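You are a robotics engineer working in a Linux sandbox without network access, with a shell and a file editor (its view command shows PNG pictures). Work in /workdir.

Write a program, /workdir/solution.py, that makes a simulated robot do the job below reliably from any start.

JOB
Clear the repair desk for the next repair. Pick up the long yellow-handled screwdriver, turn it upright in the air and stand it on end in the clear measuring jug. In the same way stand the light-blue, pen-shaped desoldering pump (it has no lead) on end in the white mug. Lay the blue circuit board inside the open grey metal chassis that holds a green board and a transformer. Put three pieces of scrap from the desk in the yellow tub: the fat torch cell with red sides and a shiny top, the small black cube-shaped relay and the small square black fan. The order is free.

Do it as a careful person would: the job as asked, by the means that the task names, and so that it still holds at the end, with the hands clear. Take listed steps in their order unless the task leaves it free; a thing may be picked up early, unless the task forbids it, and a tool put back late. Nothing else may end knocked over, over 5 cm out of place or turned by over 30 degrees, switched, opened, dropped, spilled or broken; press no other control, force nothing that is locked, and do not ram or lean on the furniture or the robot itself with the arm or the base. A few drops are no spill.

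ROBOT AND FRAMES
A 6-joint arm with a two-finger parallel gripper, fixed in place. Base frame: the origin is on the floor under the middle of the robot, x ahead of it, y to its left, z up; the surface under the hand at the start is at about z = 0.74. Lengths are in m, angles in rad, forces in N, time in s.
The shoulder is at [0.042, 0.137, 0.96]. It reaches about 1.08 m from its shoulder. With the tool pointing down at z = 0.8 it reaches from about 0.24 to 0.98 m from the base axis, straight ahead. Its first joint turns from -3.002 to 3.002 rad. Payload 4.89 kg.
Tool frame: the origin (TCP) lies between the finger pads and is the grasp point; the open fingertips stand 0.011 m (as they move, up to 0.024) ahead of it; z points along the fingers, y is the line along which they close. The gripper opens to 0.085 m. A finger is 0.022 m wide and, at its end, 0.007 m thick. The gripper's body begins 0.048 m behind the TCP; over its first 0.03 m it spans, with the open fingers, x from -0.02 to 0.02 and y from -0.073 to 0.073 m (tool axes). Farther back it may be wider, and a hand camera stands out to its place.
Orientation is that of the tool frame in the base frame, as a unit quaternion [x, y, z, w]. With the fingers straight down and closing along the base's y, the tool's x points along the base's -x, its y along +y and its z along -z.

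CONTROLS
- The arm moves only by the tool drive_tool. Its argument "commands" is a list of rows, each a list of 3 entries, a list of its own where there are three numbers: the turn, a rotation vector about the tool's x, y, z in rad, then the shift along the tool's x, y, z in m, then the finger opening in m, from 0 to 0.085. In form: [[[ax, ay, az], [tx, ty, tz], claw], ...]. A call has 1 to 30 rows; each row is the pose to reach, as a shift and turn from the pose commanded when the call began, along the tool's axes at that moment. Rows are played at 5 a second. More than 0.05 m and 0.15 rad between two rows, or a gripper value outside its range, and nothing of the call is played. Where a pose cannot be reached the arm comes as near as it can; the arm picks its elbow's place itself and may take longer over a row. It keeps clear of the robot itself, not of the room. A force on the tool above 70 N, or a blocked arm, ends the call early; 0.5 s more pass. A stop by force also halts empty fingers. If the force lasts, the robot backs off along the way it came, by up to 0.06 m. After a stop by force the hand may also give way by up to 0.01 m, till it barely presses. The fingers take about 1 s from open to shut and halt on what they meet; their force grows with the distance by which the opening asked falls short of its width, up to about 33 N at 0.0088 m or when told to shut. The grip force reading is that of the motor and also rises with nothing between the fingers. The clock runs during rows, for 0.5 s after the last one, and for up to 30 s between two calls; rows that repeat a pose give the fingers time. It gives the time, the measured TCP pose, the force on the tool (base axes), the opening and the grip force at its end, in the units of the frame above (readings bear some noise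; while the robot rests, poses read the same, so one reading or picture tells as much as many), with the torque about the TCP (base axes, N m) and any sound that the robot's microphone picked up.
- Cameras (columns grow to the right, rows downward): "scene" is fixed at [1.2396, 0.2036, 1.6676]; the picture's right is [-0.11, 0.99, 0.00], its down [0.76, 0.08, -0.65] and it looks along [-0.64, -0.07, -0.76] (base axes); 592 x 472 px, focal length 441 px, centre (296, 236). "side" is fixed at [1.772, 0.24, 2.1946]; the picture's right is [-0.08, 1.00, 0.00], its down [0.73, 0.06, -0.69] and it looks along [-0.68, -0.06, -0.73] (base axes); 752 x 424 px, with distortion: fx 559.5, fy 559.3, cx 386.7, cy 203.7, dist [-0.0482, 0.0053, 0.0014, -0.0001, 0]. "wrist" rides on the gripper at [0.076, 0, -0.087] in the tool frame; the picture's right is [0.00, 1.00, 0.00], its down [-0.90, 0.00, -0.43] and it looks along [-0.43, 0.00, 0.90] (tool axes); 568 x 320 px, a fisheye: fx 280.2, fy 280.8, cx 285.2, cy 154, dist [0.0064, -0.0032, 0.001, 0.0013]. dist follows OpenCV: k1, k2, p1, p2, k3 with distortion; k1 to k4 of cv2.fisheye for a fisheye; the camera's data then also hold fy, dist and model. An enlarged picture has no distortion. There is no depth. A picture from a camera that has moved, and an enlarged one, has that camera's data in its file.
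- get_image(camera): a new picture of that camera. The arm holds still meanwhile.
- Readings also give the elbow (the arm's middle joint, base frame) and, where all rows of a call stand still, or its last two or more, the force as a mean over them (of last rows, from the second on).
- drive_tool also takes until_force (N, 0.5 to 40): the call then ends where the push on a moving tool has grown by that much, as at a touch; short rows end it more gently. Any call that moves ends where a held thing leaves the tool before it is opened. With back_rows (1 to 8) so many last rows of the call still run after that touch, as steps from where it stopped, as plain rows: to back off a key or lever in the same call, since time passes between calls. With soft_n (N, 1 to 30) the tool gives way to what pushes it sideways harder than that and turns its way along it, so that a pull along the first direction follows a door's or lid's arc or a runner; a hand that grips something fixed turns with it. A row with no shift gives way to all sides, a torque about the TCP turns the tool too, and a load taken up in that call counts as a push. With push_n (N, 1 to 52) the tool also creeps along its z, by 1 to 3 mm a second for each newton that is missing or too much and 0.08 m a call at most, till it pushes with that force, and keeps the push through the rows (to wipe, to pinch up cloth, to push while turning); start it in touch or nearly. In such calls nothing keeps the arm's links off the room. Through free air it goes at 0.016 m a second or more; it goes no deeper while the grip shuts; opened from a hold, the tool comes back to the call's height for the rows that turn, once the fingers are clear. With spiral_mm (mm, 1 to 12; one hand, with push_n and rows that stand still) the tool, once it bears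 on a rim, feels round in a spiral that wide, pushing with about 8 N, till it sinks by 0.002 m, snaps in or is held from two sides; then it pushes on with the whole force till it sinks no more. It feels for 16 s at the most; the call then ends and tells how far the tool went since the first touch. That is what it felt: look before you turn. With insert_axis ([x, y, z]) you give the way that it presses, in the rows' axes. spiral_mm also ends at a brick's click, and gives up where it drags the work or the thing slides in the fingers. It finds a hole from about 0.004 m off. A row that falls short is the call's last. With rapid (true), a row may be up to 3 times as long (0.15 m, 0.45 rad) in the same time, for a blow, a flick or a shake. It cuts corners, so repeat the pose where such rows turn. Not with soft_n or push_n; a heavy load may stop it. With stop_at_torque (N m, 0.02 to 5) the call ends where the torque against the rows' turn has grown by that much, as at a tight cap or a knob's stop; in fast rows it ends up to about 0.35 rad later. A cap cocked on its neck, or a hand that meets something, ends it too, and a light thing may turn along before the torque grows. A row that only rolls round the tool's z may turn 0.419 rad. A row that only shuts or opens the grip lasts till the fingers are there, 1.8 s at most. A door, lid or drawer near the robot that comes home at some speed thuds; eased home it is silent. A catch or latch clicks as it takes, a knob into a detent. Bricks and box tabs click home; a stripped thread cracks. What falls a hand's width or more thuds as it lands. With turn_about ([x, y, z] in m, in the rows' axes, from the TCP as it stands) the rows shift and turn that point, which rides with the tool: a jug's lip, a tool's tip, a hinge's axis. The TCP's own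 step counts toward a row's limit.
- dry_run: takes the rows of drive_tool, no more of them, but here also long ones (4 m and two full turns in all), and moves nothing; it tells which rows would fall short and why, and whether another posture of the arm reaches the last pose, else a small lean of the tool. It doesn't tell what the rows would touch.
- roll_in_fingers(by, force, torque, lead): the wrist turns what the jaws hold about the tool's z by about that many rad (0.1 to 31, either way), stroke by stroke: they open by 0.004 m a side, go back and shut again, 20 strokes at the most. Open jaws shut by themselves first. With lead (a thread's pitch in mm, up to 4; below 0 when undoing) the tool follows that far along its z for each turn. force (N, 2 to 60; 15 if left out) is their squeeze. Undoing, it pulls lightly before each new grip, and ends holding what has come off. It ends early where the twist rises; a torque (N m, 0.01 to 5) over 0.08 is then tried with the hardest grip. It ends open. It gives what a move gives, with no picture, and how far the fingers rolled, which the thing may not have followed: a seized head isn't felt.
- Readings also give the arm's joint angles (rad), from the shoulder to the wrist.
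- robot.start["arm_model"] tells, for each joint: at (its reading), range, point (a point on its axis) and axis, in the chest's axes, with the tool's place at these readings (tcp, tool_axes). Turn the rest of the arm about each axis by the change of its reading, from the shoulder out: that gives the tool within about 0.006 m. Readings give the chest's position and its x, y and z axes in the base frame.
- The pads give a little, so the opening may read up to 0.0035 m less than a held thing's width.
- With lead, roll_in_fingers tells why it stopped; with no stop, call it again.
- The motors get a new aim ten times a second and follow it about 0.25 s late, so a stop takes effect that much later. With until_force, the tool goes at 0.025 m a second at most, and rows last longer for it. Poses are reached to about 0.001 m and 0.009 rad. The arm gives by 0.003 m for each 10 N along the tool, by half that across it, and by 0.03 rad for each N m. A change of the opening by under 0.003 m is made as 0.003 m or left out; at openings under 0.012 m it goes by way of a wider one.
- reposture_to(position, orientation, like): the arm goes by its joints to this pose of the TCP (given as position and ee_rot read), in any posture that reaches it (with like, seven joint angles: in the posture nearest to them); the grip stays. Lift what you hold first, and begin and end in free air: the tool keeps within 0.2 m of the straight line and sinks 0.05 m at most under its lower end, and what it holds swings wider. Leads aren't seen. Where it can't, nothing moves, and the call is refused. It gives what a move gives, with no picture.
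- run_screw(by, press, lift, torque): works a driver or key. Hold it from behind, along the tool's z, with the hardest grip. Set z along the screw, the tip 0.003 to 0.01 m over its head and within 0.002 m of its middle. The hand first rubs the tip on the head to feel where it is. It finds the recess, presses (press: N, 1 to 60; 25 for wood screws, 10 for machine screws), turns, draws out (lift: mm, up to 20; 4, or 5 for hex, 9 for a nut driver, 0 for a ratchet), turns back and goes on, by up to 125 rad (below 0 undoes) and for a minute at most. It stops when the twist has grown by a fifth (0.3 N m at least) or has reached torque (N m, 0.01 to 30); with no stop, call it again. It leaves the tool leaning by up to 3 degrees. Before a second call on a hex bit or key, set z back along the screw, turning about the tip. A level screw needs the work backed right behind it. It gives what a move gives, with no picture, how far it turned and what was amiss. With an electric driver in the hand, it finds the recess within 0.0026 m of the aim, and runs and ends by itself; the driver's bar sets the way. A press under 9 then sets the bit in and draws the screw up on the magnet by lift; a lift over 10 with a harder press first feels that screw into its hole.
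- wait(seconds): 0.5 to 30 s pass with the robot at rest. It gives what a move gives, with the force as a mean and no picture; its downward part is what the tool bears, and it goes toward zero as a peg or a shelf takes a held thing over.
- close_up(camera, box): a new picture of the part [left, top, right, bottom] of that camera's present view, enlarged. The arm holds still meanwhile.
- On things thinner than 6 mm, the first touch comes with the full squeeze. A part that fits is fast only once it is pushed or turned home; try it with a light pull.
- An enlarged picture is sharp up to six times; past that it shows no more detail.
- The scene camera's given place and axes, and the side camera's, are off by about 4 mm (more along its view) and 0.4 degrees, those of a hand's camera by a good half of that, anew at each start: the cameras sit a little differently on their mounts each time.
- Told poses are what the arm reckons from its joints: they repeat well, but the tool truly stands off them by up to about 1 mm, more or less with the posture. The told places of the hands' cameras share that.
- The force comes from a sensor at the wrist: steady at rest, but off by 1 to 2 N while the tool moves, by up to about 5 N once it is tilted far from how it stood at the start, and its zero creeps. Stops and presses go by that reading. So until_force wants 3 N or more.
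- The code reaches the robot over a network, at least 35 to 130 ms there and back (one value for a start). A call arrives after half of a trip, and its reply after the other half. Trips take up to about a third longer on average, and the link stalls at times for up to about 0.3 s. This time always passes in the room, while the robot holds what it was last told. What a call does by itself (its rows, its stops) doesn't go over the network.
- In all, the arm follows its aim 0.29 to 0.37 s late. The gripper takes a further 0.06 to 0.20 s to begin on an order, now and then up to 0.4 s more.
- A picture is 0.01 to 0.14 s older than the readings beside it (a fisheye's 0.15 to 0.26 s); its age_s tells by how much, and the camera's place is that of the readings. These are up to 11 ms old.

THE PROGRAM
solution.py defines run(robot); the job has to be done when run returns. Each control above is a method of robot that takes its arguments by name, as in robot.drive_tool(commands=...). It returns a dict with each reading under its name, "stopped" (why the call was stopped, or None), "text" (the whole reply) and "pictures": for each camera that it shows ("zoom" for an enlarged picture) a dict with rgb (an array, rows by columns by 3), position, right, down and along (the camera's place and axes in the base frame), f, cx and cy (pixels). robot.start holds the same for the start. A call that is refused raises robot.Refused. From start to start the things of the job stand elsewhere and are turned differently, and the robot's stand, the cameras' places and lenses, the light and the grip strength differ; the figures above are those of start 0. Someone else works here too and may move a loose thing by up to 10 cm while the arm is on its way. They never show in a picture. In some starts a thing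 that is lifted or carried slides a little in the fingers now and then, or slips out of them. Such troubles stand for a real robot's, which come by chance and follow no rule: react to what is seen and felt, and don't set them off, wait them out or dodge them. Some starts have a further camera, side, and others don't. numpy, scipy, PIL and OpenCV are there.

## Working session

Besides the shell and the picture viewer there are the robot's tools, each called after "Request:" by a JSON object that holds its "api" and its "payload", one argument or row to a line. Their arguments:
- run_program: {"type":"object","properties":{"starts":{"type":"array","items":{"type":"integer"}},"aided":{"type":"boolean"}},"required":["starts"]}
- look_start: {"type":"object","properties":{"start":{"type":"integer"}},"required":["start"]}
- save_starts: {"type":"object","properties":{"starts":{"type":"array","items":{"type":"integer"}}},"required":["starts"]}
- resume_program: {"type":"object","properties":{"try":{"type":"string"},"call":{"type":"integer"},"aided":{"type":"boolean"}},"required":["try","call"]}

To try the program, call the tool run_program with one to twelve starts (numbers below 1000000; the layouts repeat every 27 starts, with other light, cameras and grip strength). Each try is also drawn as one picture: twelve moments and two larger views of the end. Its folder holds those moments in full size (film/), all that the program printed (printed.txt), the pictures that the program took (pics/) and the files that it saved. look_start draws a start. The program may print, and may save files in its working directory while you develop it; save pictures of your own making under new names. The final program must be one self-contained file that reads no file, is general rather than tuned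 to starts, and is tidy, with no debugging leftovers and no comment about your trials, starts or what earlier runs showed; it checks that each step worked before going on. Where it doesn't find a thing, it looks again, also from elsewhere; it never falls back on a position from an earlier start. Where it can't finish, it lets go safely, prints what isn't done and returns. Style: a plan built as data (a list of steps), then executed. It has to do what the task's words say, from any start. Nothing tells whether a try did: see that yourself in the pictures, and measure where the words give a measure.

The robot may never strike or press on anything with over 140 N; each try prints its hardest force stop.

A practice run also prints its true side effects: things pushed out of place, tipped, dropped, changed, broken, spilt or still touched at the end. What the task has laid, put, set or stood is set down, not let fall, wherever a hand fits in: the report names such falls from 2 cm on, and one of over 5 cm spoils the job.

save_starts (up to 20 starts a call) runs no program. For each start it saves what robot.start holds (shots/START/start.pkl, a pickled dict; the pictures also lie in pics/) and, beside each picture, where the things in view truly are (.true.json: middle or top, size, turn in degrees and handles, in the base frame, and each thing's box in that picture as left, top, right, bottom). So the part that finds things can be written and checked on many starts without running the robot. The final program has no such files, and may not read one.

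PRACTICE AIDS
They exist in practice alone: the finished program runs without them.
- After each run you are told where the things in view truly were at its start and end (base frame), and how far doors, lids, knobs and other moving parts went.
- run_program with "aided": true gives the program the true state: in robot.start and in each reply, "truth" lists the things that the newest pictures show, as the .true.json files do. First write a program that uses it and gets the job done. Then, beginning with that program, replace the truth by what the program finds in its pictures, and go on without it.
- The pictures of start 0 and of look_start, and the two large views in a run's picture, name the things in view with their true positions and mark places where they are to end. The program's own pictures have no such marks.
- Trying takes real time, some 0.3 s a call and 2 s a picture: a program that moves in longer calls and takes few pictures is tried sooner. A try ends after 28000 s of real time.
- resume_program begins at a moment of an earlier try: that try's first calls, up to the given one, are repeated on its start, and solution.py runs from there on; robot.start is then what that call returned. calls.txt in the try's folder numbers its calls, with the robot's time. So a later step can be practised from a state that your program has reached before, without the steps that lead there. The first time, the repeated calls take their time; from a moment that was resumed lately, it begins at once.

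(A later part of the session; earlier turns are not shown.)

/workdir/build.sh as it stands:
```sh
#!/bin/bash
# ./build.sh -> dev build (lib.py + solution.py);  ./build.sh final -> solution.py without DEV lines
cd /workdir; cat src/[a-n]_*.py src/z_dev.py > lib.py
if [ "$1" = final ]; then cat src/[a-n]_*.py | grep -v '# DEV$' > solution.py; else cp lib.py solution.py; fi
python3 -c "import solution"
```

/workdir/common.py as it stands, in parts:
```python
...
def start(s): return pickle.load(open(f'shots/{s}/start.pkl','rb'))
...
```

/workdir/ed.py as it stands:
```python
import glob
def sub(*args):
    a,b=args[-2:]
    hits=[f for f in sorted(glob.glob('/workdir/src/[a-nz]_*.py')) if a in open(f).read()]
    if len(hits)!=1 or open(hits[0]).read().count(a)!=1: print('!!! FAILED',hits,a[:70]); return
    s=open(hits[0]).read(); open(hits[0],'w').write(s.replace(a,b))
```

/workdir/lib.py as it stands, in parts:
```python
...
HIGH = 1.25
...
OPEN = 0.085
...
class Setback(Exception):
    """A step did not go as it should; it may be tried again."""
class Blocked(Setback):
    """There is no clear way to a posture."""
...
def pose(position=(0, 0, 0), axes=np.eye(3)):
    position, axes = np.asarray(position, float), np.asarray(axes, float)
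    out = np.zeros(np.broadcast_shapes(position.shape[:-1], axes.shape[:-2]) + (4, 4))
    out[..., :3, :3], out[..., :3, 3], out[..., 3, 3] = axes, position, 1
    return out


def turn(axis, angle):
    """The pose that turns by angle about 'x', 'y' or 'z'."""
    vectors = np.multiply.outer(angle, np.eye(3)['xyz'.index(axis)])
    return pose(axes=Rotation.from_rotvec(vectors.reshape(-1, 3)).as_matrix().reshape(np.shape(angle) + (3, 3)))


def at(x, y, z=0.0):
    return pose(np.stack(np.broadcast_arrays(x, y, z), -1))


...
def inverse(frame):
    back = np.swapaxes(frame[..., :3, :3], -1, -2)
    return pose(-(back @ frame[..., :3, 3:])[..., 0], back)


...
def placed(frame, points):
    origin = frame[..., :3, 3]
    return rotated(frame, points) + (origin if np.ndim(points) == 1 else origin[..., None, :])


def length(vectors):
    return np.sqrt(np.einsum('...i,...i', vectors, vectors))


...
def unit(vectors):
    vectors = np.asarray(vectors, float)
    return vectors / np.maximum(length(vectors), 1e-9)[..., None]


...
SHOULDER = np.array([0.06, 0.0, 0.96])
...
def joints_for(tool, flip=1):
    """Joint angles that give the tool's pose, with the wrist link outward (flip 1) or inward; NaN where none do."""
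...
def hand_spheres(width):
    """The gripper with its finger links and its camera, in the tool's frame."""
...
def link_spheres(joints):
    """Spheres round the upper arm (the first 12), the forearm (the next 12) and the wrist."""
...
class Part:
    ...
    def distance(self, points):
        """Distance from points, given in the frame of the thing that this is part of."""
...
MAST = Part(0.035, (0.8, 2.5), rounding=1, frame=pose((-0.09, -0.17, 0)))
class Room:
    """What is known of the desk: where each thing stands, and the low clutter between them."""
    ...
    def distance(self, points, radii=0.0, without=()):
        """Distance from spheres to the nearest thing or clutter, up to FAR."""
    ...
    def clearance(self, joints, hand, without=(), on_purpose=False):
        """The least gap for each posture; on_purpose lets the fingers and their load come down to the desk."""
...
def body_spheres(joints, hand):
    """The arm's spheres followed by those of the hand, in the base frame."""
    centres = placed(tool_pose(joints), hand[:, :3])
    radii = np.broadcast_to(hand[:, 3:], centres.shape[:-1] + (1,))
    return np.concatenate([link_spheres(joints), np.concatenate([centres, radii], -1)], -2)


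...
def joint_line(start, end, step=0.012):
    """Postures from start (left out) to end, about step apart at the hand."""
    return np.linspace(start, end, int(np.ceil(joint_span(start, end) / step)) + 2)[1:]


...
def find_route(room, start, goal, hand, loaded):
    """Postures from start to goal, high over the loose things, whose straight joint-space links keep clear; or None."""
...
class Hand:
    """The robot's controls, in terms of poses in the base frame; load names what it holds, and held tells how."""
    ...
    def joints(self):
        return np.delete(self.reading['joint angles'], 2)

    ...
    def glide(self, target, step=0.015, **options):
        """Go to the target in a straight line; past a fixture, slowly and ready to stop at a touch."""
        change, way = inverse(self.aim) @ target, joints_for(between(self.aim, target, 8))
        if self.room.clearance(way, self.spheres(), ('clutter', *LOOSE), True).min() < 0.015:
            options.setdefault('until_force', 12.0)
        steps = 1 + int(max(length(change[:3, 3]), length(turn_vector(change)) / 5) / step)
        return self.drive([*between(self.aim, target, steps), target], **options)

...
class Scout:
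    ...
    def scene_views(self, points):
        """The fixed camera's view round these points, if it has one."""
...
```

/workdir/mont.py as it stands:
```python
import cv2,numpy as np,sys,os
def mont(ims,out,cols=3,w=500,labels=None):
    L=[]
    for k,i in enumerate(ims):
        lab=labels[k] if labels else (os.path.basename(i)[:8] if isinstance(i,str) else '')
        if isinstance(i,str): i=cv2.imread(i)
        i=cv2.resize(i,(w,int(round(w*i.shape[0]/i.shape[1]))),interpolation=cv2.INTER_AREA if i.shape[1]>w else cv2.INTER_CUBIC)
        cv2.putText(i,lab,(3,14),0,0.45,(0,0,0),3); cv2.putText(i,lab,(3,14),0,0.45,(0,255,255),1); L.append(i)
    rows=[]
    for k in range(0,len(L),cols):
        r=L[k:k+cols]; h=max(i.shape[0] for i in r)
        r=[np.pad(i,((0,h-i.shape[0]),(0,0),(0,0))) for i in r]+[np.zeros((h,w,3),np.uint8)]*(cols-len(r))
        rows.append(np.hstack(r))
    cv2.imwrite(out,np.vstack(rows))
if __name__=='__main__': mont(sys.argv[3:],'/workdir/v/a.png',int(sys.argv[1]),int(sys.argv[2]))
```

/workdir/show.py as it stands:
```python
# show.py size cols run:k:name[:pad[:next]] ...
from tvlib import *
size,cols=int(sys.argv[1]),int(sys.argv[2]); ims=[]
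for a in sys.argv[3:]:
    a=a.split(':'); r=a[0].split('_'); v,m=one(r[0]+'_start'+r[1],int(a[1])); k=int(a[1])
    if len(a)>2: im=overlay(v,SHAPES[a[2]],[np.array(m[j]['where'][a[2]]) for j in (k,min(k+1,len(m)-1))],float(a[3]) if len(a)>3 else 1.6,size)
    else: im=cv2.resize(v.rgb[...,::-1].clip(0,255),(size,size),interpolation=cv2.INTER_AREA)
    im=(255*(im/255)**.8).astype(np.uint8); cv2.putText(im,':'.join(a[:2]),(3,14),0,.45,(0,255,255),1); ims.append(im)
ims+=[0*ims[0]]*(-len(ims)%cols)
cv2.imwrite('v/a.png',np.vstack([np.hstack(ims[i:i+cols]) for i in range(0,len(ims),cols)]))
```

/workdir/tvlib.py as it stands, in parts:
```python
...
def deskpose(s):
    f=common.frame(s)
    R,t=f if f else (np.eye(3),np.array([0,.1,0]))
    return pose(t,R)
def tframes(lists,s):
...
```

Request:
{"api": "run_program", "payload": {
  "starts": [1008,1009,1010,1011,1012,1013,1014,1015,1016],
  "aided": false
}}

```text
start 1008: the program ran to its end; ended at 388 s after 174 calls; force stops 0; side effects: none; picture: runs/027_start1008/film.png
truly, at the start (base frame, m): red torch cell middle [0.265, 0.37, 0.771], turned 40.0 degrees; flat cell tub middle [0.764, 0.223, 0.78], turned 43.0 degrees; blunt flat screwdriver middle [0.289, 0.303, 0.75], turned -135.0 degrees; jug top [0.673, 0.416, 0.744], turned -45.0 degrees; desoldering pump middle [0.099, 0.49, 0.75], turned 55.0 degrees; test mug top [0.31, 0.181, 0.747], turned -135.0 degrees; circuit board middle [0.748, 0.604, 0.747], turned 169.0 degrees; open receiver chassis middle [0.562, 0.088, 0.772], turned -37.0 degrees; relay middle [0.875, 0.271, 0.752], turned 116.0 degrees; salvaged fan middle [0.892, 0.368, 0.75], turned -121.0 degrees; test mug middle [0.297, 0.168, 0.787], turned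 -135.0 degrees; pliers middle [0.448, 0.34, 0.748], turned -45.0 degrees; stubby screwdriver middle [0.523, 0.382, 0.756], turned -35.0 degrees; open-backed remote power button middle [0.442, 0.482, 0.764], slid to -0.0 (shut 0.0, open 0.003); remote tester power switch middle [0.555, 0.429, 0.771], turned to -0.0 degrees (shut 0.0, open 44.0); open-backed remote middle [0.375, 0.502, 0.751], turned -107.0 degrees
truly, at the end (base frame, m): red torch cell middle [0.737, 0.194, 0.775], turned 179.0 degrees; flat cell tub middle [0.764, 0.223, 0.78], turned 43.0 degrees; blunt flat screwdriver middle [0.679, 0.411, 0.83], turned 145.0 degrees; jug top [0.673, 0.417, 0.744], turned -45.0 degrees; desoldering pump middle [0.303, 0.156, 0.837], turned 69.0 degrees; test mug top [0.31, 0.181, 0.747], turned -135.0 degrees; circuit board middle [0.584, 0.011, 0.751], turned 57.0 degrees; open receiver chassis middle [0.562, 0.088, 0.772], turned -37.0 degrees; relay middle [0.788, 0.22, 0.776], turned 51.0 degrees; salvaged fan middle [0.767, 0.231, 0.754], turned -138.0 degrees
truly, parts that move: open-backed remote power button slides from 0 (shut) to 3 (open) mm: -0 at the start, -0 to -0 on the way, -0 at the end; remote tester power switch turns from 0 (shut) to 44 (open) degrees: -0 at the start, -0 to -0 on the way, -0 at the end; capacitor tester test button slides from 0 (shut) to 3 (open) mm: -0 at the start, -0 to -0 on the way, -0 at the end; bench power supply power switch turns from 0 (shut) to 44 (open) degrees: -0 at the start, -0 to -0 on the way, -0 at the end; yellow clamp lamp top switch turns from 0 (shut) to 44 (open) degrees: -0 at the start, -0 to -0 on the way, -0 at the end; capacitor discharger discharge button slides from 0 (shut) to 3 (open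) mm: -0 at the start, -0 to -0 on the way, -0 at the end; second salvaged fan rotor turns from 0 (shut) to 360 (open) degrees: -0 at the start, -0 to -0 on the way, 0 at the end; repair desk right drawer slides from 0 (shut) to 390 (open) mm: 0 at the start, 0 to 0 on the way, 0 at the end

start 1009: the program crashed; ended at 208 s after 147 calls; force stops 0; side effects: none; picture: runs/027_start1009/film.png
truly, at the start (base frame, m): red torch cell middle [0.39, -0.141, 0.771], turned 77.0 degrees; flat cell tub middle [0.278, -0.739, 0.78], turned -104.0 degrees; blunt flat screwdriver middle [0.339, -0.254, 0.75], turned 135.0 degrees; jug top [0.452, -0.638, 0.744], turned -135.0 degrees; desoldering pump middle [0.51, -0.03, 0.75], turned 33.0 degrees; test mug top [0.17, -0.276, 0.747], turned 46.0 degrees; circuit board middle [0.248, -0.937, 0.747], turned 48.0 degrees; open receiver chassis middle [0.106, -0.544, 0.772], turned -46.0 degrees; relay middle [0.499, -0.925, 0.752], turned -148.0 degrees; salvaged fan middle [0.6, -0.751, 0.75], turned -137.0 degrees; ring choke middle [0.045, -0.693, 0.747], turned 49.0 degrees; thick copper wire spool middle [0.005, -0.806, 0.77], turned -86.0 degrees; yellow clamp lamp top switch middle [0.184, -0.869, 1.153], turned to -0.0 degrees (shut 0.0, open 44.0); speaker driver middle [0.112, -0.814, 0.757], turned -174.0 degrees; test mug middle [0.182, -0.263, 0.787], turned 46.0 degrees; circuit board middle [-0.194, -0.77, 0.747], turned -45.0 degrees
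truly, at the end (base frame, m): red torch cell middle [0.39, -0.141, 0.771], turned 77.0 degrees; flat cell tub middle [0.278, -0.739, 0.78], turned -104.0 degrees; blunt flat screwdriver middle [0.339, -0.254, 0.75], turned 135.0 degrees; jug top [0.452, -0.638, 0.744], turned -135.0 degrees; desoldering pump middle [0.51, -0.03, 0.75], turned 33.0 degrees; circuit board middle [0.248, -0.937, 0.747], turned 48.0 degrees; open receiver chassis middle [0.106, -0.544, 0.772], turned -46.0 degrees; relay middle [0.499, -0.925, 0.752], turned -148.0 degrees; salvaged fan middle [0.6, -0.751, 0.75], turned -137.0 degrees; yellow clamp lamp top switch middle [0.184, -0.869, 1.153], turned to -0.0 degrees (shut 0.0, open 44.0)
truly, parts that move: yellow clamp lamp top switch turns from 0 (shut) to 44 (open) degrees: -0 at the start, -0 to -0 on the way, -0 at the end
Traceback (most recent call last):
  File "solution.py", line 1806, in run
    worker.scout.scene_views(worker.room.desk.points[worker.room.desk.beyond < 0])  # DEV
                             ^^^^^^^^^^^^^^^^^^^^^^^
AttributeError: 'NoneType' object has no attribute 'points'

start 1010: the program ran to its end; ended at 873 s after 403 calls; force stops 0; side effects: none; picture: runs/027_start1010/film.png
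truly, at the start (base frame, m): red torch cell middle [0.03, 0.585, 0.771], turned -166.0 degrees; flat cell tub middle [0.698, 0.31, 0.78], turned 7.0 degrees; blunt flat screwdriver middle [0.193, 0.254, 0.75], turned 120.0 degrees; jug top [0.61, 0.463, 0.744], turned 46.0 degrees; desoldering pump middle [0.009, 0.464, 0.75], turned -28.0 degrees; test mug top [0.234, 0.354, 0.747], turned 129.0 degrees; circuit board middle [0.856, 0.434, 0.747], turned -38.0 degrees; open receiver chassis middle [0.436, 0.117, 0.772], turned 133.0 degrees; relay middle [0.578, 0.644, 0.752], turned 86.0 degrees; salvaged fan middle [0.74, 0.608, 0.75], turned -20.0 degrees; ring choke middle [0.658, 0.08, 0.747], turned 139.0 degrees; yellow clamp lamp top switch middle [0.834, 0.219, 1.153], turned to -0.0 degrees (shut 0.0, open 44.0); thick copper wire spool middle [0.771, 0.04, 0.77], turned 4.0 degrees; speaker driver middle [0.779, 0.147, 0.757], turned -84.0 degrees; circuit board middle [0.735, -0.159, 0.747], turned 45.0 degrees; medium capacitor middle [0.85, 0.085, 0.76], turned 91.0 degrees
truly, at the end (base frame, m): red torch cell middle [0.699, 0.32, 0.775], turned 64.0 degrees; flat cell tub middle [0.699, 0.31, 0.78], turned 7.0 degrees; blunt flat screwdriver middle [0.614, 0.472, 0.83], turned -87.0 degrees; jug top [0.61, 0.463, 0.744], turned 46.0 degrees; desoldering pump middle [0.247, 0.332, 0.837], turned 121.0 degrees; test mug top [0.234, 0.354, 0.747], turned 130.0 degrees; circuit board middle [0.426, 0.205, 0.751], turned 149.0 degrees; open receiver chassis middle [0.436, 0.117, 0.772], turned 133.0 degrees; relay middle [0.711, 0.28, 0.756], turned -170.0 degrees; salvaged fan middle [0.748, 0.313, 0.774], turned 101.0 degrees; yellow clamp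 lamp top switch middle [0.834, 0.219, 1.153], turned to -0.0 degrees (shut 0.0, open 44.0)
truly, parts that move: yellow clamp lamp top switch turns from 0 (shut) to 44 (open) degrees: -0 at the start, -0 to -0 on the way, -0 at the end; capacitor tester test button slides from 0 (shut) to 3 (open) mm: -0 at the start, -0 to -0 on the way, -0 at the end; remote tester power switch turns from 0 (shut) to 44 (open) degrees: -0 at the start, -0 to -0 on the way, -0 at the end; open-backed remote power button slides from 0 (shut) to 3 (open) mm: -0 at the start, -0 to -0 on the way, -0 at the end; second salvaged fan rotor turns from 0 (shut) to 360 (open) degrees: -0 at the start, -0.9 to 0.8 on the way, -0.9 at the end; capacitor discharger discharge button slides from 0 (shut) to 3 (open) mm: -0 at the start, -0 to -0 on the way, -0 at the end; repair desk right drawer slides from 0 (shut) to 390 (open) mm: 0 at the start, 0 to 0 on the way, 0 at the end; bench power supply power switch turns from 0 (shut) to 44 (open) degrees: -0 at the start, -0 to -0 on the way, -0 at the end

start 1011: the program ran to its end; ended at 509 s after 222 calls; force stops 0; side effects: none; picture: runs/027_start1011/film.png
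truly, at the start (base frame, m): red torch cell middle [0.143, 0.645, 0.771], turned 151.0 degrees; flat cell tub middle [0.69, 0.276, 0.78], turned 115.0 degrees; blunt flat screwdriver middle [0.183, 0.339, 0.75], turned -135.0 degrees; jug top [0.602, 0.437, 0.744], turned 45.0 degrees; desoldering pump middle [0.075, 0.507, 0.75], turned -104.0 degrees; test mug top [0.307, 0.282, 0.747], turned 179.0 degrees; circuit board middle [0.746, 0.397, 0.747], turned 50.0 degrees; open receiver chassis middle [0.423, 0.113, 0.772], turned 40.0 degrees; relay middle [0.751, 0.554, 0.752], turned 20.0 degrees; salvaged fan middle [0.867, 0.536, 0.75], turned -54.0 degrees; yellow clamp lamp top switch middle [0.799, 0.184, 1.153], turned to -0.0 degrees (shut 0.0, open 44.0); ring choke middle [0.622, 0.045, 0.747], turned 139.0 degrees; thick copper wire spool middle [0.736, 0.005, 0.77], turned 4.0 degrees; speaker driver middle [0.744, 0.112, 0.757], turned -84.0 degrees; medium capacitor middle [0.815, 0.05, 0.76], turned 91.0 degrees
truly, at the end (base frame, m): red torch cell middle [0.687, 0.241, 0.76], turned 174.0 degrees; flat cell tub middle [0.69, 0.275, 0.78], turned 115.0 degrees; blunt flat screwdriver middle [0.64, 0.426, 0.844], turned 167.0 degrees; jug top [0.602, 0.437, 0.744], turned 45.0 degrees; desoldering pump middle [0.302, 0.298, 0.825], turned -64.0 degrees; circuit board middle [0.499, 0.116, 0.752], turned 123.0 degrees; open receiver chassis middle [0.423, 0.113, 0.772], turned 40.0 degrees; relay middle [0.681, 0.303, 0.776], turned -5.0 degrees; salvaged fan middle [0.683, 0.303, 0.754], turned -163.0 degrees; yellow clamp lamp top switch middle [0.799, 0.184, 1.153], turned to -0.0 degrees (shut 0.0, open 44.0)
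truly, parts that move: yellow clamp lamp top switch turns from 0 (shut) to 44 (open) degrees: -0 at the start, -0 to -0 on the way, -0 at the end; capacitor tester test button slides from 0 (shut) to 3 (open) mm: -0 at the start, -0 to -0 on the way, -0 at the end; bench power supply power switch turns from 0 (shut) to 44 (open) degrees: -0 at the start, -0 to -0 on the way, -0 at the end; bench power supply voltage knob turns from -90 (shut) to 90 (open) degrees: -90 at the start, -90 to -90 on the way, -90 at the end; remote tester power switch turns from 0 (shut) to 44 (open) degrees: -0 at the start, -0 to -0 on the way, -0 at the end; second salvaged fan rotor turns from 0 (shut) to 360 (open) degrees: -0 at the start, -0 to 0.4 on the way, 0.4 at the end; open-backed remote power button slides from 0 (shut) to 3 (open) mm: -0 at the start, -0 to -0 on the way, -0 at the end; capacitor discharger discharge button slides from 0 (shut) to 3 (open) mm: -0 at the start, -0 to -0 on the way, -0 at the end

start 1012: the program ran to its end; ended at 426 s after 191 calls; force stops 0; side effects: none; picture: runs/027_start1012/film.png
truly, at the start (base frame, m): red torch cell middle [0.285, 0.354, 0.771], turned -177.0 degrees; flat cell tub middle [0.694, 0.173, 0.78], turned -43.0 degrees; blunt flat screwdriver middle [0.223, 0.312, 0.75], turned -54.0 degrees; jug top [0.638, 0.381, 0.744], turned -45.0 degrees; desoldering pump middle [0.022, 0.405, 0.75], turned -54.0 degrees; test mug top [0.297, 0.129, 0.747], turned 25.0 degrees; circuit board middle [0.835, 0.291, 0.747], turned 27.0 degrees; open receiver chassis middle [0.496, 0.069, 0.772], turned -138.0 degrees; relay middle [0.697, 0.58, 0.752], turned 75.0 degrees; salvaged fan middle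 [0.962, 0.459, 0.75], turned 179.0 degrees; yellow penlight cell middle [0.291, 0.481, 0.759], turned -107.0 degrees; open-backed remote power button middle [0.406, 0.446, 0.764], slid to -0.0 (shut 0.0, open 0.003); open-backed remote middle [0.339, 0.467, 0.751], turned -107.0 degrees; bench power supply power switch middle [0.491, 0.784, 0.93], turned to -0.0 degrees (shut 0.0, open 44.0); relay middle [0.283, 0.594, 0.752], turned -25.0 degrees; reservoir capacitor middle [0.435, 0.555, 0.765], turned -45.0 degrees
truly, at the end (base frame, m): red torch cell middle [0.682, 0.153, 0.795], turned 9.0 degrees; flat cell tub middle [0.694, 0.173, 0.78], turned -42.0 degrees; blunt flat screwdriver middle [0.6, 0.404, 0.845], turned -37.0 degrees; jug top [0.638, 0.381, 0.744], turned -45.0 degrees; desoldering pump middle [0.292, 0.154, 0.837], turned -79.0 degrees; circuit board middle [0.411, 0.058, 0.751], turned 137.0 degrees; open receiver chassis middle [0.496, 0.069, 0.772], turned -138.0 degrees; relay middle [0.71, 0.183, 0.776], turned 45.0 degrees; salvaged fan middle [0.687, 0.175, 0.754], turned 45.0 degrees
truly, parts that move: open-backed remote power button slides from 0 (shut) to 3 (open) mm: -0 at the start, -0 to -0 on the way, -0 at the end; bench power supply power switch turns from 0 (shut) to 44 (open) degrees: -0 at the start, -0 to -0 on the way, -0 at the end; yellow clamp lamp top switch turns from 0 (shut) to 44 (open) degrees: -0 at the start, -0 to -0 on the way, -0 at the end; capacitor tester test button slides from 0 (shut) to 3 (open) mm: -0 at the start, -0 to -0 on the way, -0 at the end; bench power supply voltage knob turns from -90 (shut) to 90 (open) degrees: -90 at the start, -90 to -90 on the way, -90 at the end; remote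 tester power switch turns from 0 (shut) to 44 (open) degrees: -0 at the start, -0 to -0 on the way, -0 at the end; second salvaged fan rotor turns from 0 (shut) to 360 (open) degrees: -0 at the start, -0.4 to 0.2 on the way, -0.4 at the end; repair desk right drawer slides from 0 (shut) to 390 (open) mm: 0 at the start, 0 to 0 on the way, 0 at the end

start 1013: the program ran to its end; ended at 460 s after 207 calls; force stops 0; side effects: none; picture: runs/027_start1013/film.png
truly, at the start (base frame, m): red torch cell middle [0.244, 0.555, 0.771], turned -46.0 degrees; flat cell tub middle [0.604, -0.029, 0.78], turned 48.0 degrees; blunt flat screwdriver middle [0.23, 0.41, 0.75], turned 102.0 degrees; jug top [0.671, 0.168, 0.744], turned -90.0 degrees; desoldering pump middle [0.307, 0.486, 0.75], turned 100.0 degrees; test mug top [0.336, 0.336, 0.747], turned -87.0 degrees; circuit board middle [0.806, -0.032, 0.747], turned 172.0 degrees; open receiver chassis middle [0.36, 0.015, 0.772], turned -82.0 degrees; relay middle [0.783, 0.211, 0.752], turned -168.0 degrees; salvaged fan middle [0.947, 0.02, 0.75], turned 103.0 degrees; yellow clamp lamp top switch middle [0.645, -0.185, 1.153], turned to -0.0 degrees (shut 0.0, open 44.0); measuring jug middle [0.671, 0.154, 0.812], turned -90.0 degrees; speaker driver middle [0.555, -0.197, 0.757], turned -129.0 degrees; ring choke middle [0.422, -0.159, 0.747], turned 94.0 degrees; dead steam cleaner middle [0.86, -0.222, 0.907], turned -90.0 degrees; remote tester power switch middle [0.596, 0.261, 0.771], turned to -0.0 degrees (shut 0.0, open 44.0)
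truly, at the end (base frame, m): red torch cell middle [0.6, -0.004, 0.795], turned -134.0 degrees; flat cell tub middle [0.604, -0.029, 0.78], turned 48.0 degrees; blunt flat screwdriver middle [0.705, 0.144, 0.845], turned 147.0 degrees; jug top [0.671, 0.168, 0.744], turned -90.0 degrees; desoldering pump middle [0.323, 0.314, 0.837], turned 61.0 degrees; circuit board middle [0.326, -0.051, 0.751], turned 95.0 degrees; open receiver chassis middle [0.36, 0.015, 0.772], turned -82.0 degrees; relay middle [0.594, -0.058, 0.776], turned -95.0 degrees; salvaged fan middle [0.602, -0.032, 0.754], turned -41.0 degrees; yellow clamp lamp top switch middle [0.645, -0.185, 1.153], turned to -0.0 degrees (shut 0.0, open 44.0)
truly, parts that move: yellow clamp lamp top switch turns from 0 (shut) to 44 (open) degrees: -0 at the start, -0 to -0 on the way, -0 at the end; remote tester power switch turns from 0 (shut) to 44 (open) degrees: -0 at the start, -0 to -0 on the way, -0 at the end; capacitor tester test button slides from 0 (shut) to 3 (open) mm: -0 at the start, -0 to -0 on the way, -0 at the end; second salvaged fan rotor turns from 0 (shut) to 360 (open) degrees: -0 at the start, -0 to -0 on the way, -0 at the end; open-backed remote power button slides from 0 (shut) to 3 (open) mm: -0 at the start, -0 to -0 on the way, -0 at the end; repair desk right drawer slides from 0 (shut) to 390 (open) mm: 0 at the start, 0 to 0 on the way, 0 at the end; capacitor discharger discharge button slides from 0 (shut) to 3 (open) mm: -0 at the start, -0 to -0 on the way, -0 at the end

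start 1014: the program ran to its end; ended at 441 s after 197 calls; force stops 0; side effects: none; picture: runs/027_start1014/film.png
truly, at the start (base frame, m): red torch cell middle [0.245, 0.483, 0.771], turned 119.0 degrees; flat cell tub middle [0.768, 0.206, 0.78], turned 29.0 degrees; blunt flat screwdriver middle [0.18, 0.416, 0.75], turned -23.0 degrees; jug top [0.697, 0.335, 0.744], turned -134.0 degrees; desoldering pump middle [0.013, 0.452, 0.75], turned -57.0 degrees; test mug top [0.304, 0.187, 0.747], turned 87.0 degrees; circuit board middle [0.772, 0.513, 0.747], turned -132.0 degrees; open receiver chassis middle [0.562, 0.088, 0.772], turned -37.0 degrees; relay middle [0.697, 0.544, 0.752], turned 97.0 degrees; salvaged fan middle [0.977, 0.433, 0.75], turned -29.0 degrees; yellow penlight cell middle [0.326, 0.517, 0.759], turned -107.0 degrees; relay middle [0.318, 0.629, 0.752], turned -25.0 degrees; blue torch cell middle [0.247, 0.771, 0.771], turned -45.0 degrees
truly, at the end (base frame, m): red torch cell middle [0.756, 0.187, 0.795], turned 166.0 degrees; flat cell tub middle [0.768, 0.206, 0.78], turned 29.0 degrees; blunt flat screwdriver middle [0.706, 0.33, 0.83], turned 139.0 degrees; jug top [0.699, 0.335, 0.744], turned -136.0 degrees; desoldering pump middle [0.312, 0.162, 0.837], turned 92.0 degrees; circuit board middle [0.582, 0.013, 0.752], turned -123.0 degrees; open receiver chassis middle [0.562, 0.088, 0.772], turned -37.0 degrees; relay middle [0.792, 0.228, 0.776], turned 30.0 degrees; salvaged fan middle [0.774, 0.21, 0.754], turned -62.0 degrees
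truly, parts that move: capacitor tester test button slides from 0 (shut) to 3 (open) mm: -0 at the start, -0 to -0 on the way, -0 at the end; yellow clamp lamp top switch turns from 0 (shut) to 44 (open) degrees: -0 at the start, -0 to -0 on the way, -0 at the end; remote tester power switch turns from 0 (shut) to 44 (open) degrees: -0 at the start, -0 to -0 on the way, -0 at the end; second salvaged fan rotor turns from 0 (shut) to 360 (open) degrees: 0 at the start, 0 to 6.7 on the way, 6.7 at the end; capacitor discharger discharge button slides from 0 (shut) to 3 (open) mm: -0 at the start, -0 to -0 on the way, -0 at the end; open-backed remote power button slides from 0 (shut) to 3 (open) mm: -0 at the start, -0 to -0 on the way, -0 at the end; repair desk right drawer slides from 0 (shut) to 390 (open) mm: 0 at the start, 0 to 0 on the way, 0 at the end

start 1015: the program ran to its end; ended at 434 s after 184 calls; force stops 0; side effects: none; picture: runs/027_start1015/film.png
truly, at the start (base frame, m): red torch cell middle [0.534, 0.431, 0.771], turned 139.0 degrees; flat cell tub middle [0.65, -0.16, 0.78], turned -90.0 degrees; blunt flat screwdriver middle [0.408, 0.304, 0.75], turned 91.0 degrees; jug top [0.721, 0.018, 0.744], turned -90.0 degrees; desoldering pump middle [0.276, 0.427, 0.75], turned 53.0 degrees; test mug top [0.35, 0.073, 0.747], turned 106.0 degrees; circuit board middle [0.843, -0.155, 0.747], turned 54.0 degrees; open receiver chassis middle [0.41, -0.135, 0.772], turned -82.0 degrees; relay middle [0.742, -0.274, 0.752], turned -79.0 degrees; salvaged fan middle [1.014, -0.135, 0.75], turned 45.0 degrees; open-backed remote power button middle [0.603, 0.228, 0.764], slid to -0.0 (shut 0.0, open 0.003); yellow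 penlight cell middle [0.546, 0.335, 0.759], turned -152.0 degrees; open-backed remote middle [0.57, 0.29, 0.751], turned -152.0 degrees; pliers middle [0.507, 0.124, 0.748], turned -90.0 degrees; stubby screwdriver middle [0.59, 0.1, 0.756], turned -80.0 degrees; test mug middle [0.345, 0.09, 0.787], turned 106.0 degrees
truly, at the end (base frame, m): red torch cell middle [0.645, -0.196, 0.775], turned 114.0 degrees; flat cell tub middle [0.65, -0.16, 0.78], turned -90.0 degrees; blunt flat screwdriver middle [0.76, 0.024, 0.844], turned -172.0 degrees; jug top [0.721, 0.018, 0.744], turned -90.0 degrees; desoldering pump middle [0.334, 0.066, 0.825], turned 36.0 degrees; test mug top [0.35, 0.073, 0.747], turned 106.0 degrees; circuit board middle [0.374, -0.204, 0.752], turned 1.0 degrees; open receiver chassis middle [0.41, -0.135, 0.772], turned -82.0 degrees; relay middle [0.671, -0.15, 0.776], turned 22.0 degrees; salvaged fan middle [0.656, -0.148, 0.754], turned -89.0 degrees
truly, parts that move: open-backed remote power button slides from 0 (shut) to 3 (open) mm: -0 at the start, -0 to -0 on the way, -0 at the end; capacitor tester test button slides from 0 (shut) to 3 (open) mm: -0 at the start, -0 to -0 on the way, -0 at the end; bench power supply power switch turns from 0 (shut) to 44 (open) degrees: -0 at the start, -0 to -0 on the way, -0 at the end; yellow clamp lamp top switch turns from 0 (shut) to 44 (open) degrees: -0 at the start, -0 to -0 on the way, -0 at the end; second salvaged fan rotor turns from 0 (shut) to 360 (open) degrees: -0 at the start, -0 to 0.9 on the way, 0.9 at the end; remote tester power switch turns from 0 (shut) to 44 (open) degrees: -0 at the start, -0 to -0 on the way, -0 at the end; capacitor discharger discharge button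 slides from 0 (shut) to 3 (open) mm: -0 at the start, -0 to -0 on the way, -0 at the end; repair desk right drawer slides from 0 (shut) to 390 (open) mm: 0 at the start, 0 to 0 on the way, 0 at the end

start 1016: the program ran to its end; ended at 462 s after 196 calls; force stops 0; side effects: none; picture: runs/027_start1016/film.png
truly, at the start (base frame, m): red torch cell middle [0.179, 0.39, 0.771], turned -44.0 degrees; flat cell tub middle [0.753, 0.309, 0.78], turned 130.0 degrees; blunt flat screwdriver middle [0.143, 0.357, 0.75], turned -48.0 degrees; jug top [0.567, 0.452, 0.744], turned -45.0 degrees; desoldering pump middle [-0.006, 0.525, 0.75], turned 117.0 degrees; test mug top [0.272, 0.197, 0.747], turned 171.0 degrees; circuit board middle [0.643, 0.582, 0.747], turned 34.0 degrees; open receiver chassis middle [0.416, 0.029, 0.772], turned -47.0 degrees; relay middle [0.884, 0.433, 0.752], turned 97.0 degrees; salvaged fan middle [0.886, 0.565, 0.75], turned 48.0 degrees; yellow clamp lamp top switch middle [0.799, 0.183, 1.153], turned to -0.0 degrees (shut 0.0, open 44.0); ring choke middle [0.622, 0.045, 0.747], turned 139.0 degrees; thick copper wire spool middle [0.736, 0.005, 0.77], turned 4.0 degrees; speaker driver middle [0.744, 0.112, 0.757], turned -84.0 degrees; medium capacitor middle [0.815, 0.05, 0.76], turned 91.0 degrees; circuit board middle [0.699, -0.194, 0.747], turned 45.0 degrees
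truly, at the end (base frame, m): red torch cell middle [0.731, 0.316, 0.794], turned -149.0 degrees; flat cell tub middle [0.753, 0.309, 0.78], turned 130.0 degrees; blunt flat screwdriver middle [0.602, 0.432, 0.844], turned 153.0 degrees; jug top [0.567, 0.452, 0.744], turned -45.0 degrees; desoldering pump middle [0.268, 0.171, 0.837], turned 81.0 degrees; circuit board middle [0.429, -0.055, 0.751], turned -135.0 degrees; open receiver chassis middle [0.416, 0.029, 0.772], turned -47.0 degrees; relay middle [0.781, 0.328, 0.755], turned 126.0 degrees; salvaged fan middle [0.736, 0.307, 0.754], turned 46.0 degrees; yellow clamp lamp top switch middle [0.799, 0.183, 1.153], turned to -0.0 degrees (shut 0.0, open 44.0)
truly, parts that move: yellow clamp lamp top switch turns from 0 (shut) to 44 (open) degrees: -0 at the start, -0 to -0 on the way, -0 at the end; capacitor tester test button slides from 0 (shut) to 3 (open) mm: -0 at the start, -0 to -0 on the way, -0 at the end; bench power supply power switch turns from 0 (shut) to 44 (open) degrees: -0 at the start, -0 to -0 on the way, -0 at the end; remote tester power switch turns from 0 (shut) to 44 (open) degrees: -0 at the start, -0 to -0 on the way, -0 at the end; capacitor discharger discharge button slides from 0 (shut) to 3 (open) mm: -0 at the start, -0 to -0 on the way, -0 at the end; second salvaged fan rotor turns from 0 (shut) to 360 (open) degrees: -0 at the start, -0.1 to 4.8 on the way, 4.5 at the end; open-backed remote power button slides from 0 (shut) to 3 (open) mm: -0 at the start, -0 to -0 on the way, -0 at the end
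```

```bash
cd /workdir; head -6 runs/027_start1009/log.txt | cut -c1-200; sort -k5 runs/027_start1009/log.txt | awk '{$1=$2=$4="";print}' | cut -c1-100 | uniq -c | sort -rn | head -5; python3 lg.py 027_1010 | cut -c1-170 | grep -v ' grasp '
```

```text
0 #-1 LEAN 0.090
0 #-1 stop 7.0 the arm fell short [0.400 -0.200 -0.500] [0.009 -0.520 1.215] 0.085
0 #-1 SETBACK 8.5 the arm fell short
0 #-1 stop 9.8 the arm fell short [0.200 -1.300 -0.500] [0.010 -0.520 1.215] 0.085
0 #-1 SETBACK 11.3 the arm fell short
0 #-1 stop 12.6 the arm fell short [-0.200 -0.600 0.500] [0.009 -0.521 1.214] 0.085
     72   SETBACK  the arm fell short
      1   stop  the arm fell short [1.000 -0.600 -0.600] [0.009 -0.521 1.215] 0.085
      1   stop  the arm fell short [0.700 -0.600 -0.400] [0.009 -0.521 1.216] 0.085
      1   stop  the arm fell short [0.700 -0.400 -0.700] [0.010 -0.520 1.214] 0.085
      1   stop  the arm fell short [0.700 -0.400 -0.500] [0.009 -0.521 1.214] 0.085
== 027_start1010 lean 0.090 bo118 ce380 re432 sc491 pu548
#29 stop 145.9 row 7: the held thing left the tool [.300 .200 -.200] [.735 .600 .838] .001
#29 SETBACK 147.5 the fan slipped out of the fingers
#35 stop 181.8 row 11: the held thing left the tool [-.400 .200 -.300] [.765 .483 .958] .007
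#35 SETBACK 183.4 the fan slipped out of the fingers
#37 near fan 1 [[[.837 .556] .382]]
#43 stop 224.7 row 7: the held thing left the tool [-.200 .400 -.400] [.772 .527 .948] .013
#43 SETBACK 226.3 the fan slipped out of the fingers
#45 near fan 1 [[[.803 .544] .213] [[.663 .659] .137]]
#46 near fan 2 [[[.797 .552] .207] [[.663 .659] .127]]
#47 near fan 3 [[[.800 .549] .202] [[.802 .555] .200]]
#63 cand fan [[[.797 .555] .217] [[.800 .549] .212] [[.522 .525] .164]]
#64 near fan 1 [[[.803 .558] .211]]
#65 near fan 2 [[[.795 .541] .346] [[.797 .550] .173]]
#66 near fan 3 [[[.802 .556] .176]]
#67 near fan 1 [[[.797 .561] .211]]
#68 near fan 2 [[[.800 .568] .301]]
#69 near fan 3 [[[.800 .564] .293]]
#69 SETBACK 315.7 the fan is not to be found
#76 load cell [.945 -.925 7.7] [-.003 -.016 -.016] .434 .308 .033
#86 load relay [-1.108 .971 1.621] [.019 -.206 -.063] .613 .302 .030
#109 load pump [4.0 1.516 .133] [-.060 -.048 -.061] .616 .349 .019
#115 near fan 1 [[[.795 .571] .167] [[.806 .548] .161]]
#116 near fan 2 [[[.796 .560] .161] [[.801 .557] .129]]
#117 near fan 3 [[[.803 .552] .169] [[.805 .568] .167]]
#133 cand fan [[[.808 .564] .271] [[.800 .548] .205] [[.522 .523] .167]]
#134 near fan 1 [[[.803 .545] .207]]
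#135 near fan 2 [[[.796 .541] .369] [[.798 .550] .202]]
#136 near fan 3 [[[.802 .559] .415] [[.798 .549] .193]]
#139 stop 653.0 row 5: the held thing left the tool [-2.400 2.300 .000] [.783 .502 .811] .014
#139 SETBACK 654.5 the fan slipped out of the fingers
#141 near fan 1 [[[.803 .545] .196]]
#142 near fan 2 [[[.795 .551] .181] [[.793 .539] .179]]
#143 near fan 3 [[[.793 .539] .168] [[.797 .546] .162]]
#159 cand fan [[[.804 .555] .264] [[.796 .538] .205] [[.520 .527] .164]]
#160 near fan 1 [[[.803 .547] .209]]
#161 near fan 2 [[[.797 .551] .388] [[.795 .545] .179]]
#162 near fan 3 [[[.792 .532] .320] [[.795 .546] .180]]
#163 near fan 1 [[[.797 .533] .210]]
#164 near fan 2 [[[.792 .541] .204]]
#165 near fan 3 [[[.798 .550] .447] [[.795 .540] .210]]
#169 placing 2.647 [-.013 -.008 .051] [-.099 .199 .975] .014 [-.524 -.079 -.848]
#170 down .015 [-.900 1.200 .000]
#172 placing 2.646 [-.007 -.006 .049] [-.117 .187 .975] .014 [-.535 -.096 -.839]
#173 load fan [1.099 .340 7.3] [-.005 .001 -.006] .466 .167 .053
#174 down .008 [-.700 .900 -.900]
#176 done? fan .358 [-.034 -.002 .037] [-.028 .996 .089]
#177 done? fan .196 [-.009 -.004 .052] [-.195 -.110 .975]
#178 done? fan .194 [-.021 -.011 .034] [.017 .997 .074]
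#178 SETBACK 852.7 the fan is not seen in the tub
#179 done? fan .206 [-.042 -.002 .045] [.940 .342 -.016]
#180 done? fan .264 [-.033 -.003 .056] [-.992 -.103 -.076]
```

View /workdir/runs/027_start1009/film.png

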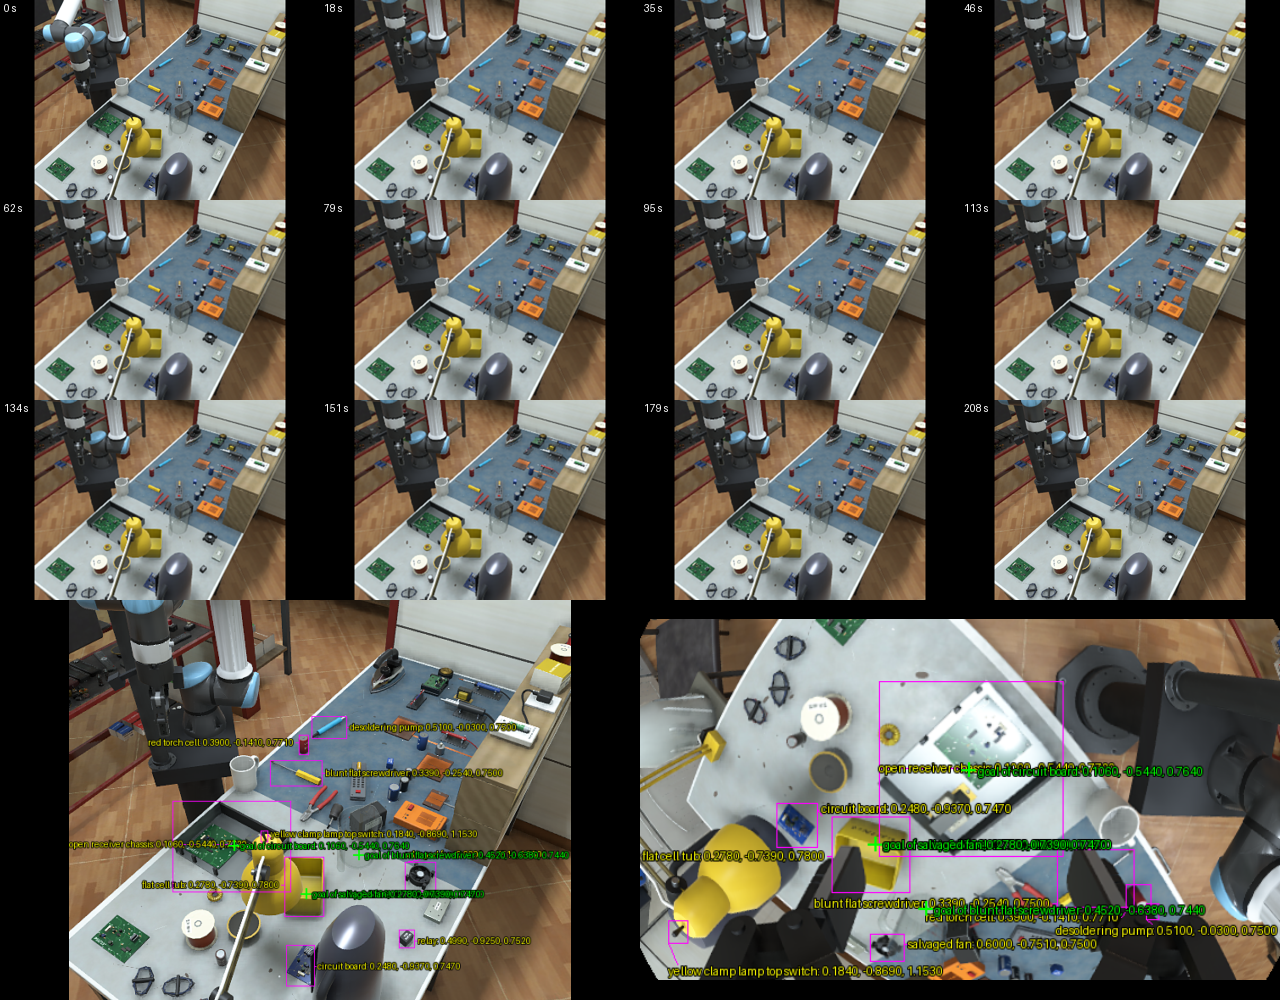

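```bash
cd /workdir && cat > t11.py <<'E'
from tvlib import *
import types
R=Room(); H=hand_spheres(OPEN)
for p in ((.009,-.521,1.215),(.013,-.478,1.25)):
    j=joints_for(at(*p)@turn('z',-1.6)@turn('y',np.pi)); L=link_spheres(j); d=MAST.distance(L[:,:3])-L[:,3]; print(j.round(2),d.min().round(3),d.argmin())
rows=[]
for s in [*range(40),*range(200,260)]:
    st=common.start(s); h=Hand(types.SimpleNamespace(start=st),R); r=h.aim[:3,3]-SHOULDER
    T=Room(); T.where={k:v for k,v in tframes([],s%27).items()}
    line=joint_line(h.joints,joints_for(h.rest))
    rows.append((np.degrees(np.arctan2(r[1],r[0])),length(r[:2]),h.aim[2,3],h.aim[2,2],h.joints[0],h.joints[5],R.clearance(h.joints,H)[0],R.clearance(joints_for(h.rest),H)[0],T.clearance(h.joints,H)[0],T.clearance(line,H).min(),s))
rows=np.array(sorted(rows)); np.set_printoptions(suppress=True,precision=3,linewidth=150)
print(rows[:8]);print(rows[-3:]);print(rows.min(0));print(rows.max(0)); print(rows[np.argsort(rows[:,9])[:5]])
E
python3 t11.py
```

```text
[-1.93  0.05  1.34  1.38  1.57 -0.33] -0.011 17
[-1.95 -0.04  1.33  1.29  1.57 -0.35] -0.017 19
[[-82.418   0.518   1.054  -1.     -1.7    -1.7     0.033   0.029   0.033   0.029 253.   ]
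 [-71.684   0.596   1.122  -1.     -1.478  -1.48    0.06    0.06    0.06    0.06  217.   ]
 [-71.025   0.419   1.044  -1.     -1.566  -1.567   0.057   0.06    0.057   0.057   5.   ]
 [-68.149   0.429   1.051  -1.     -1.508  -1.508   0.06    0.06    0.06    0.06   10.   ]
 [-66.973   0.574   1.05   -1.     -1.405  -1.403   0.06    0.06    0.06    0.06   35.   ]
 [-63.258   0.579   1.125  -1.     -1.337  -1.337   0.06    0.06    0.06    0.06  208.   ]
 [-62.177   0.56    1.043  -1.     -1.326  -1.326   0.06    0.06    0.06    0.06   32.   ]
 [-55.958   0.533   1.137  -1.     -1.232  -1.232   0.06    0.06    0.06    0.06   33.   ]]
[[ 79.555   0.534   1.114  -1.      1.134   1.134   0.06    0.06    0.06    0.06  229.   ]
 [ 82.739   0.547   1.066  -1.      1.197   1.197   0.06    0.06    0.06    0.06  228.   ]
 [ 85.547   0.524   1.049  -1.      1.234   1.234   0.06    0.06    0.06    0.06   21.   ]]
[-82.418   0.378   1.033  -1.     -1.7    -1.7     0.033   0.029   0.033   0.029   0.   ]
[ 85.547   0.617   1.14   -1.      1.234   1.234   0.06    0.06    0.06    0.06  259.   ]
[[-82.418   0.518   1.054  -1.     -1.7    -1.7     0.033   0.029   0.033   0.029 253.   ]
 [ 71.102   0.426   1.124  -1.      0.922   0.92    0.037   0.06    0.037   0.04  214.   ]
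 [ -4.811   0.568   1.128  -1.     -0.323  -0.321   0.06    0.06    0.047   0.051  34.   ]
 [-71.025   0.419   1.044  -1.     -1.566  -1.567   0.057   0.06    0.057   0.057   5.   ]
 [ -6.254   0.501   1.096  -1.     -0.379  -0.379   0.06    0.06    0.056   0.058 203.   ]]
```

```bash
cd /workdir && python3 - <<'E'
from ed import sub
sub("""        outward = unit((self.aim[:3, 3] - SHOULDER)[:2])
        self.rest = pose((*SHOULDER[:2] + 0.48 * outward, HIGH), self.aim[:3, :3])
""","""        x, y, _ = self.aim[:3, 3] - SHOULDER
        clear_of_mast = pose(SHOULDER) @ turn('z', np.clip(np.arctan2(y, x), -1.3, 1.6))
        self.rest = pose(placed(clear_of_mast, (0.45, 0, HIGH - SHOULDER[2])), self.aim[:3, :3])
""")
sub("""            self.glide(poses[max(0, reached - 2)])
            raise Setback(why)""","""            self.glide(poses[max(0, reached - 2)])
            raise Blocked(why)""")
sub("""    worker.scout.scene_views(worker.room.desk.points[worker.room.desk.beyond < 0])  # DEV""","""    worker.room.desk and worker.scout.scene_views(worker.room.desk.points[worker.room.desk.beyond < 0])  # DEV""")
E
./build.sh; cat > t12.py <<'E'
from tvlib import *
import types
R=Room(); H=hand_spheres(OPEN); rng=np.random.default_rng(1); rows=[]
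for s in range(27):
    T=Room(); T.where=tframes([],s); n=0
    while n<60:
        a,r,z=rng.uniform(-2.2,2.2),rng.uniform(.36,.64),rng.uniform(1.03,1.145)
        tool=at(.06+r*np.cos(a),r*np.sin(a),z)@turn('y',np.pi); P=placed(inverse(deskpose(s)),tool[:3,3]); j=joints_for(tool)
        if P[0]<.15 or P[1]<-.65 or np.isnan(j[0]): continue
        B=body_spheres(j,H); g0=T.distance(B[:,:3],B[:,3]).min()
        if g0<0.005 or R.clearance(j,H)[0]<-.012: continue
        n+=1
        h=Hand(types.SimpleNamespace(start={'position':tool[:3,3],'ee_rot':[0,1,0,0],'joint angles':np.insert(j,2,0)}),R)
        route=find_route(R,j,joints_for(h.rest),H,False)
        if not route: print('NOROUTE',s,a,r,z); continue
        B=body_spheres(np.concatenate([joint_line(p,q) for p,q in zip(route,route[1:])]),H)
        rows.append((T.distance(B[...,:3],B[...,3]).min(),g0,s,np.degrees(a),r,z,len(route),R.clearance(route[-1],H)[0]))
rows=np.array(rows); np.set_printoptions(suppress=True,precision=3,linewidth=150)
w=rows[rows[:,0]<rows[:,1]-.002]; print(len(rows),len(w)); print(w[np.argsort(w[:,0])[:8]]); print(rows.min(0),rows.max(0))
E
python3 t12.py
```

```text
1620 0
[]
[  0.018   0.01    0.    -95.688   0.36    1.03    2.      0.051] [  0.06    0.06   26.    119.066   0.64    1.145   2.      0.06 ]
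```

```bash
cd /workdir && python3 show.py 260 5 027_1010:26:fan:2 027_1010:29:fan:2 027_1010:31:fan:2 027_1010:34:fan:2 027_1010:38:fan:2 027_1010:42:fan:2 027_1010:45:fan:3 027_1010:65:fan:2 027_1010:135:fan:2 027_1010:139:fan:2 027_1010:165:fan:2 027_1010:168:fan:2 027_1010:175:tub:1.2 027_1010:176:tub:1.2 027_1010:181:tub:1.2; grep -E 'shut fan|load fan|grasp' runs/027_start1010/log.txt | sed -n '2,40p' | cut -c1-130 | grep -E '#(2[5-9]|3[0-9]|4[0-4]|13[0-9]|16[0-9]) '; cat runs/027_start1010/printed.txt; tail -3 runs/027_start1010/log.txt
```

```text
66 #26   grasp [0.125 0.000 -0.992] 0.083 0.135 1.314
67 #29 shut fan 0.060 [-0.200 0.100 -0.100]
71 #31   grasp [0.000 0.000 -1.000] 0.071 0.405 1.370
72 #34 shut fan 0.060 [0.600 0.400 1.700]
72 #35 load fan [-0.805 0.241 1.288] [-0.007 0.005 -0.010] 0.563 0.534 0.060
82 #39   grasp [0.247 -0.070 -0.967] 0.083 0.755 1.528
82 #42 shut fan 0.060 [-0.700 0.000 0.000]
83 #43 load fan [-1.299 0.991 1.814] [0.006 -0.003 0.003] 0.605 0.557 0.060
161 #136   grasp [-0.682 -0.000 -0.732] 0.083 0.556 2.711
163 #136   grasp [0.768 0.000 -0.641] 0.083 1.053 2.617
164 #139 shut fan 0.058 [-2.400 1.900 0.900]
180 #165   grasp [-0.682 -0.000 -0.732] 0.083 1.143 2.840
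182 #165   grasp [0.839 -0.070 -0.539] 0.083 1.380 2.623
184 #165   grasp [-0.839 0.070 -0.539] 0.083 1.398 2.786
185 #168 shut fan 0.059 [-2.700 2.000 3.2]
185 #169 load fan [0.561 -0.663 0.695] [0.036 0.014 0.019] 0.532 0.435 0.059
200 #179 done? fan 0.206 [-0.042 -0.002 0.045] [0.940 0.342 -0.016]
200 #180 done? fan 0.264 [-0.033 -0.003 0.056] [-0.992 -0.103 -0.076]
201 #181 done? fan 0.491 [-0.060 0.008 0.038] [-0.009 -0.994 0.113]
```

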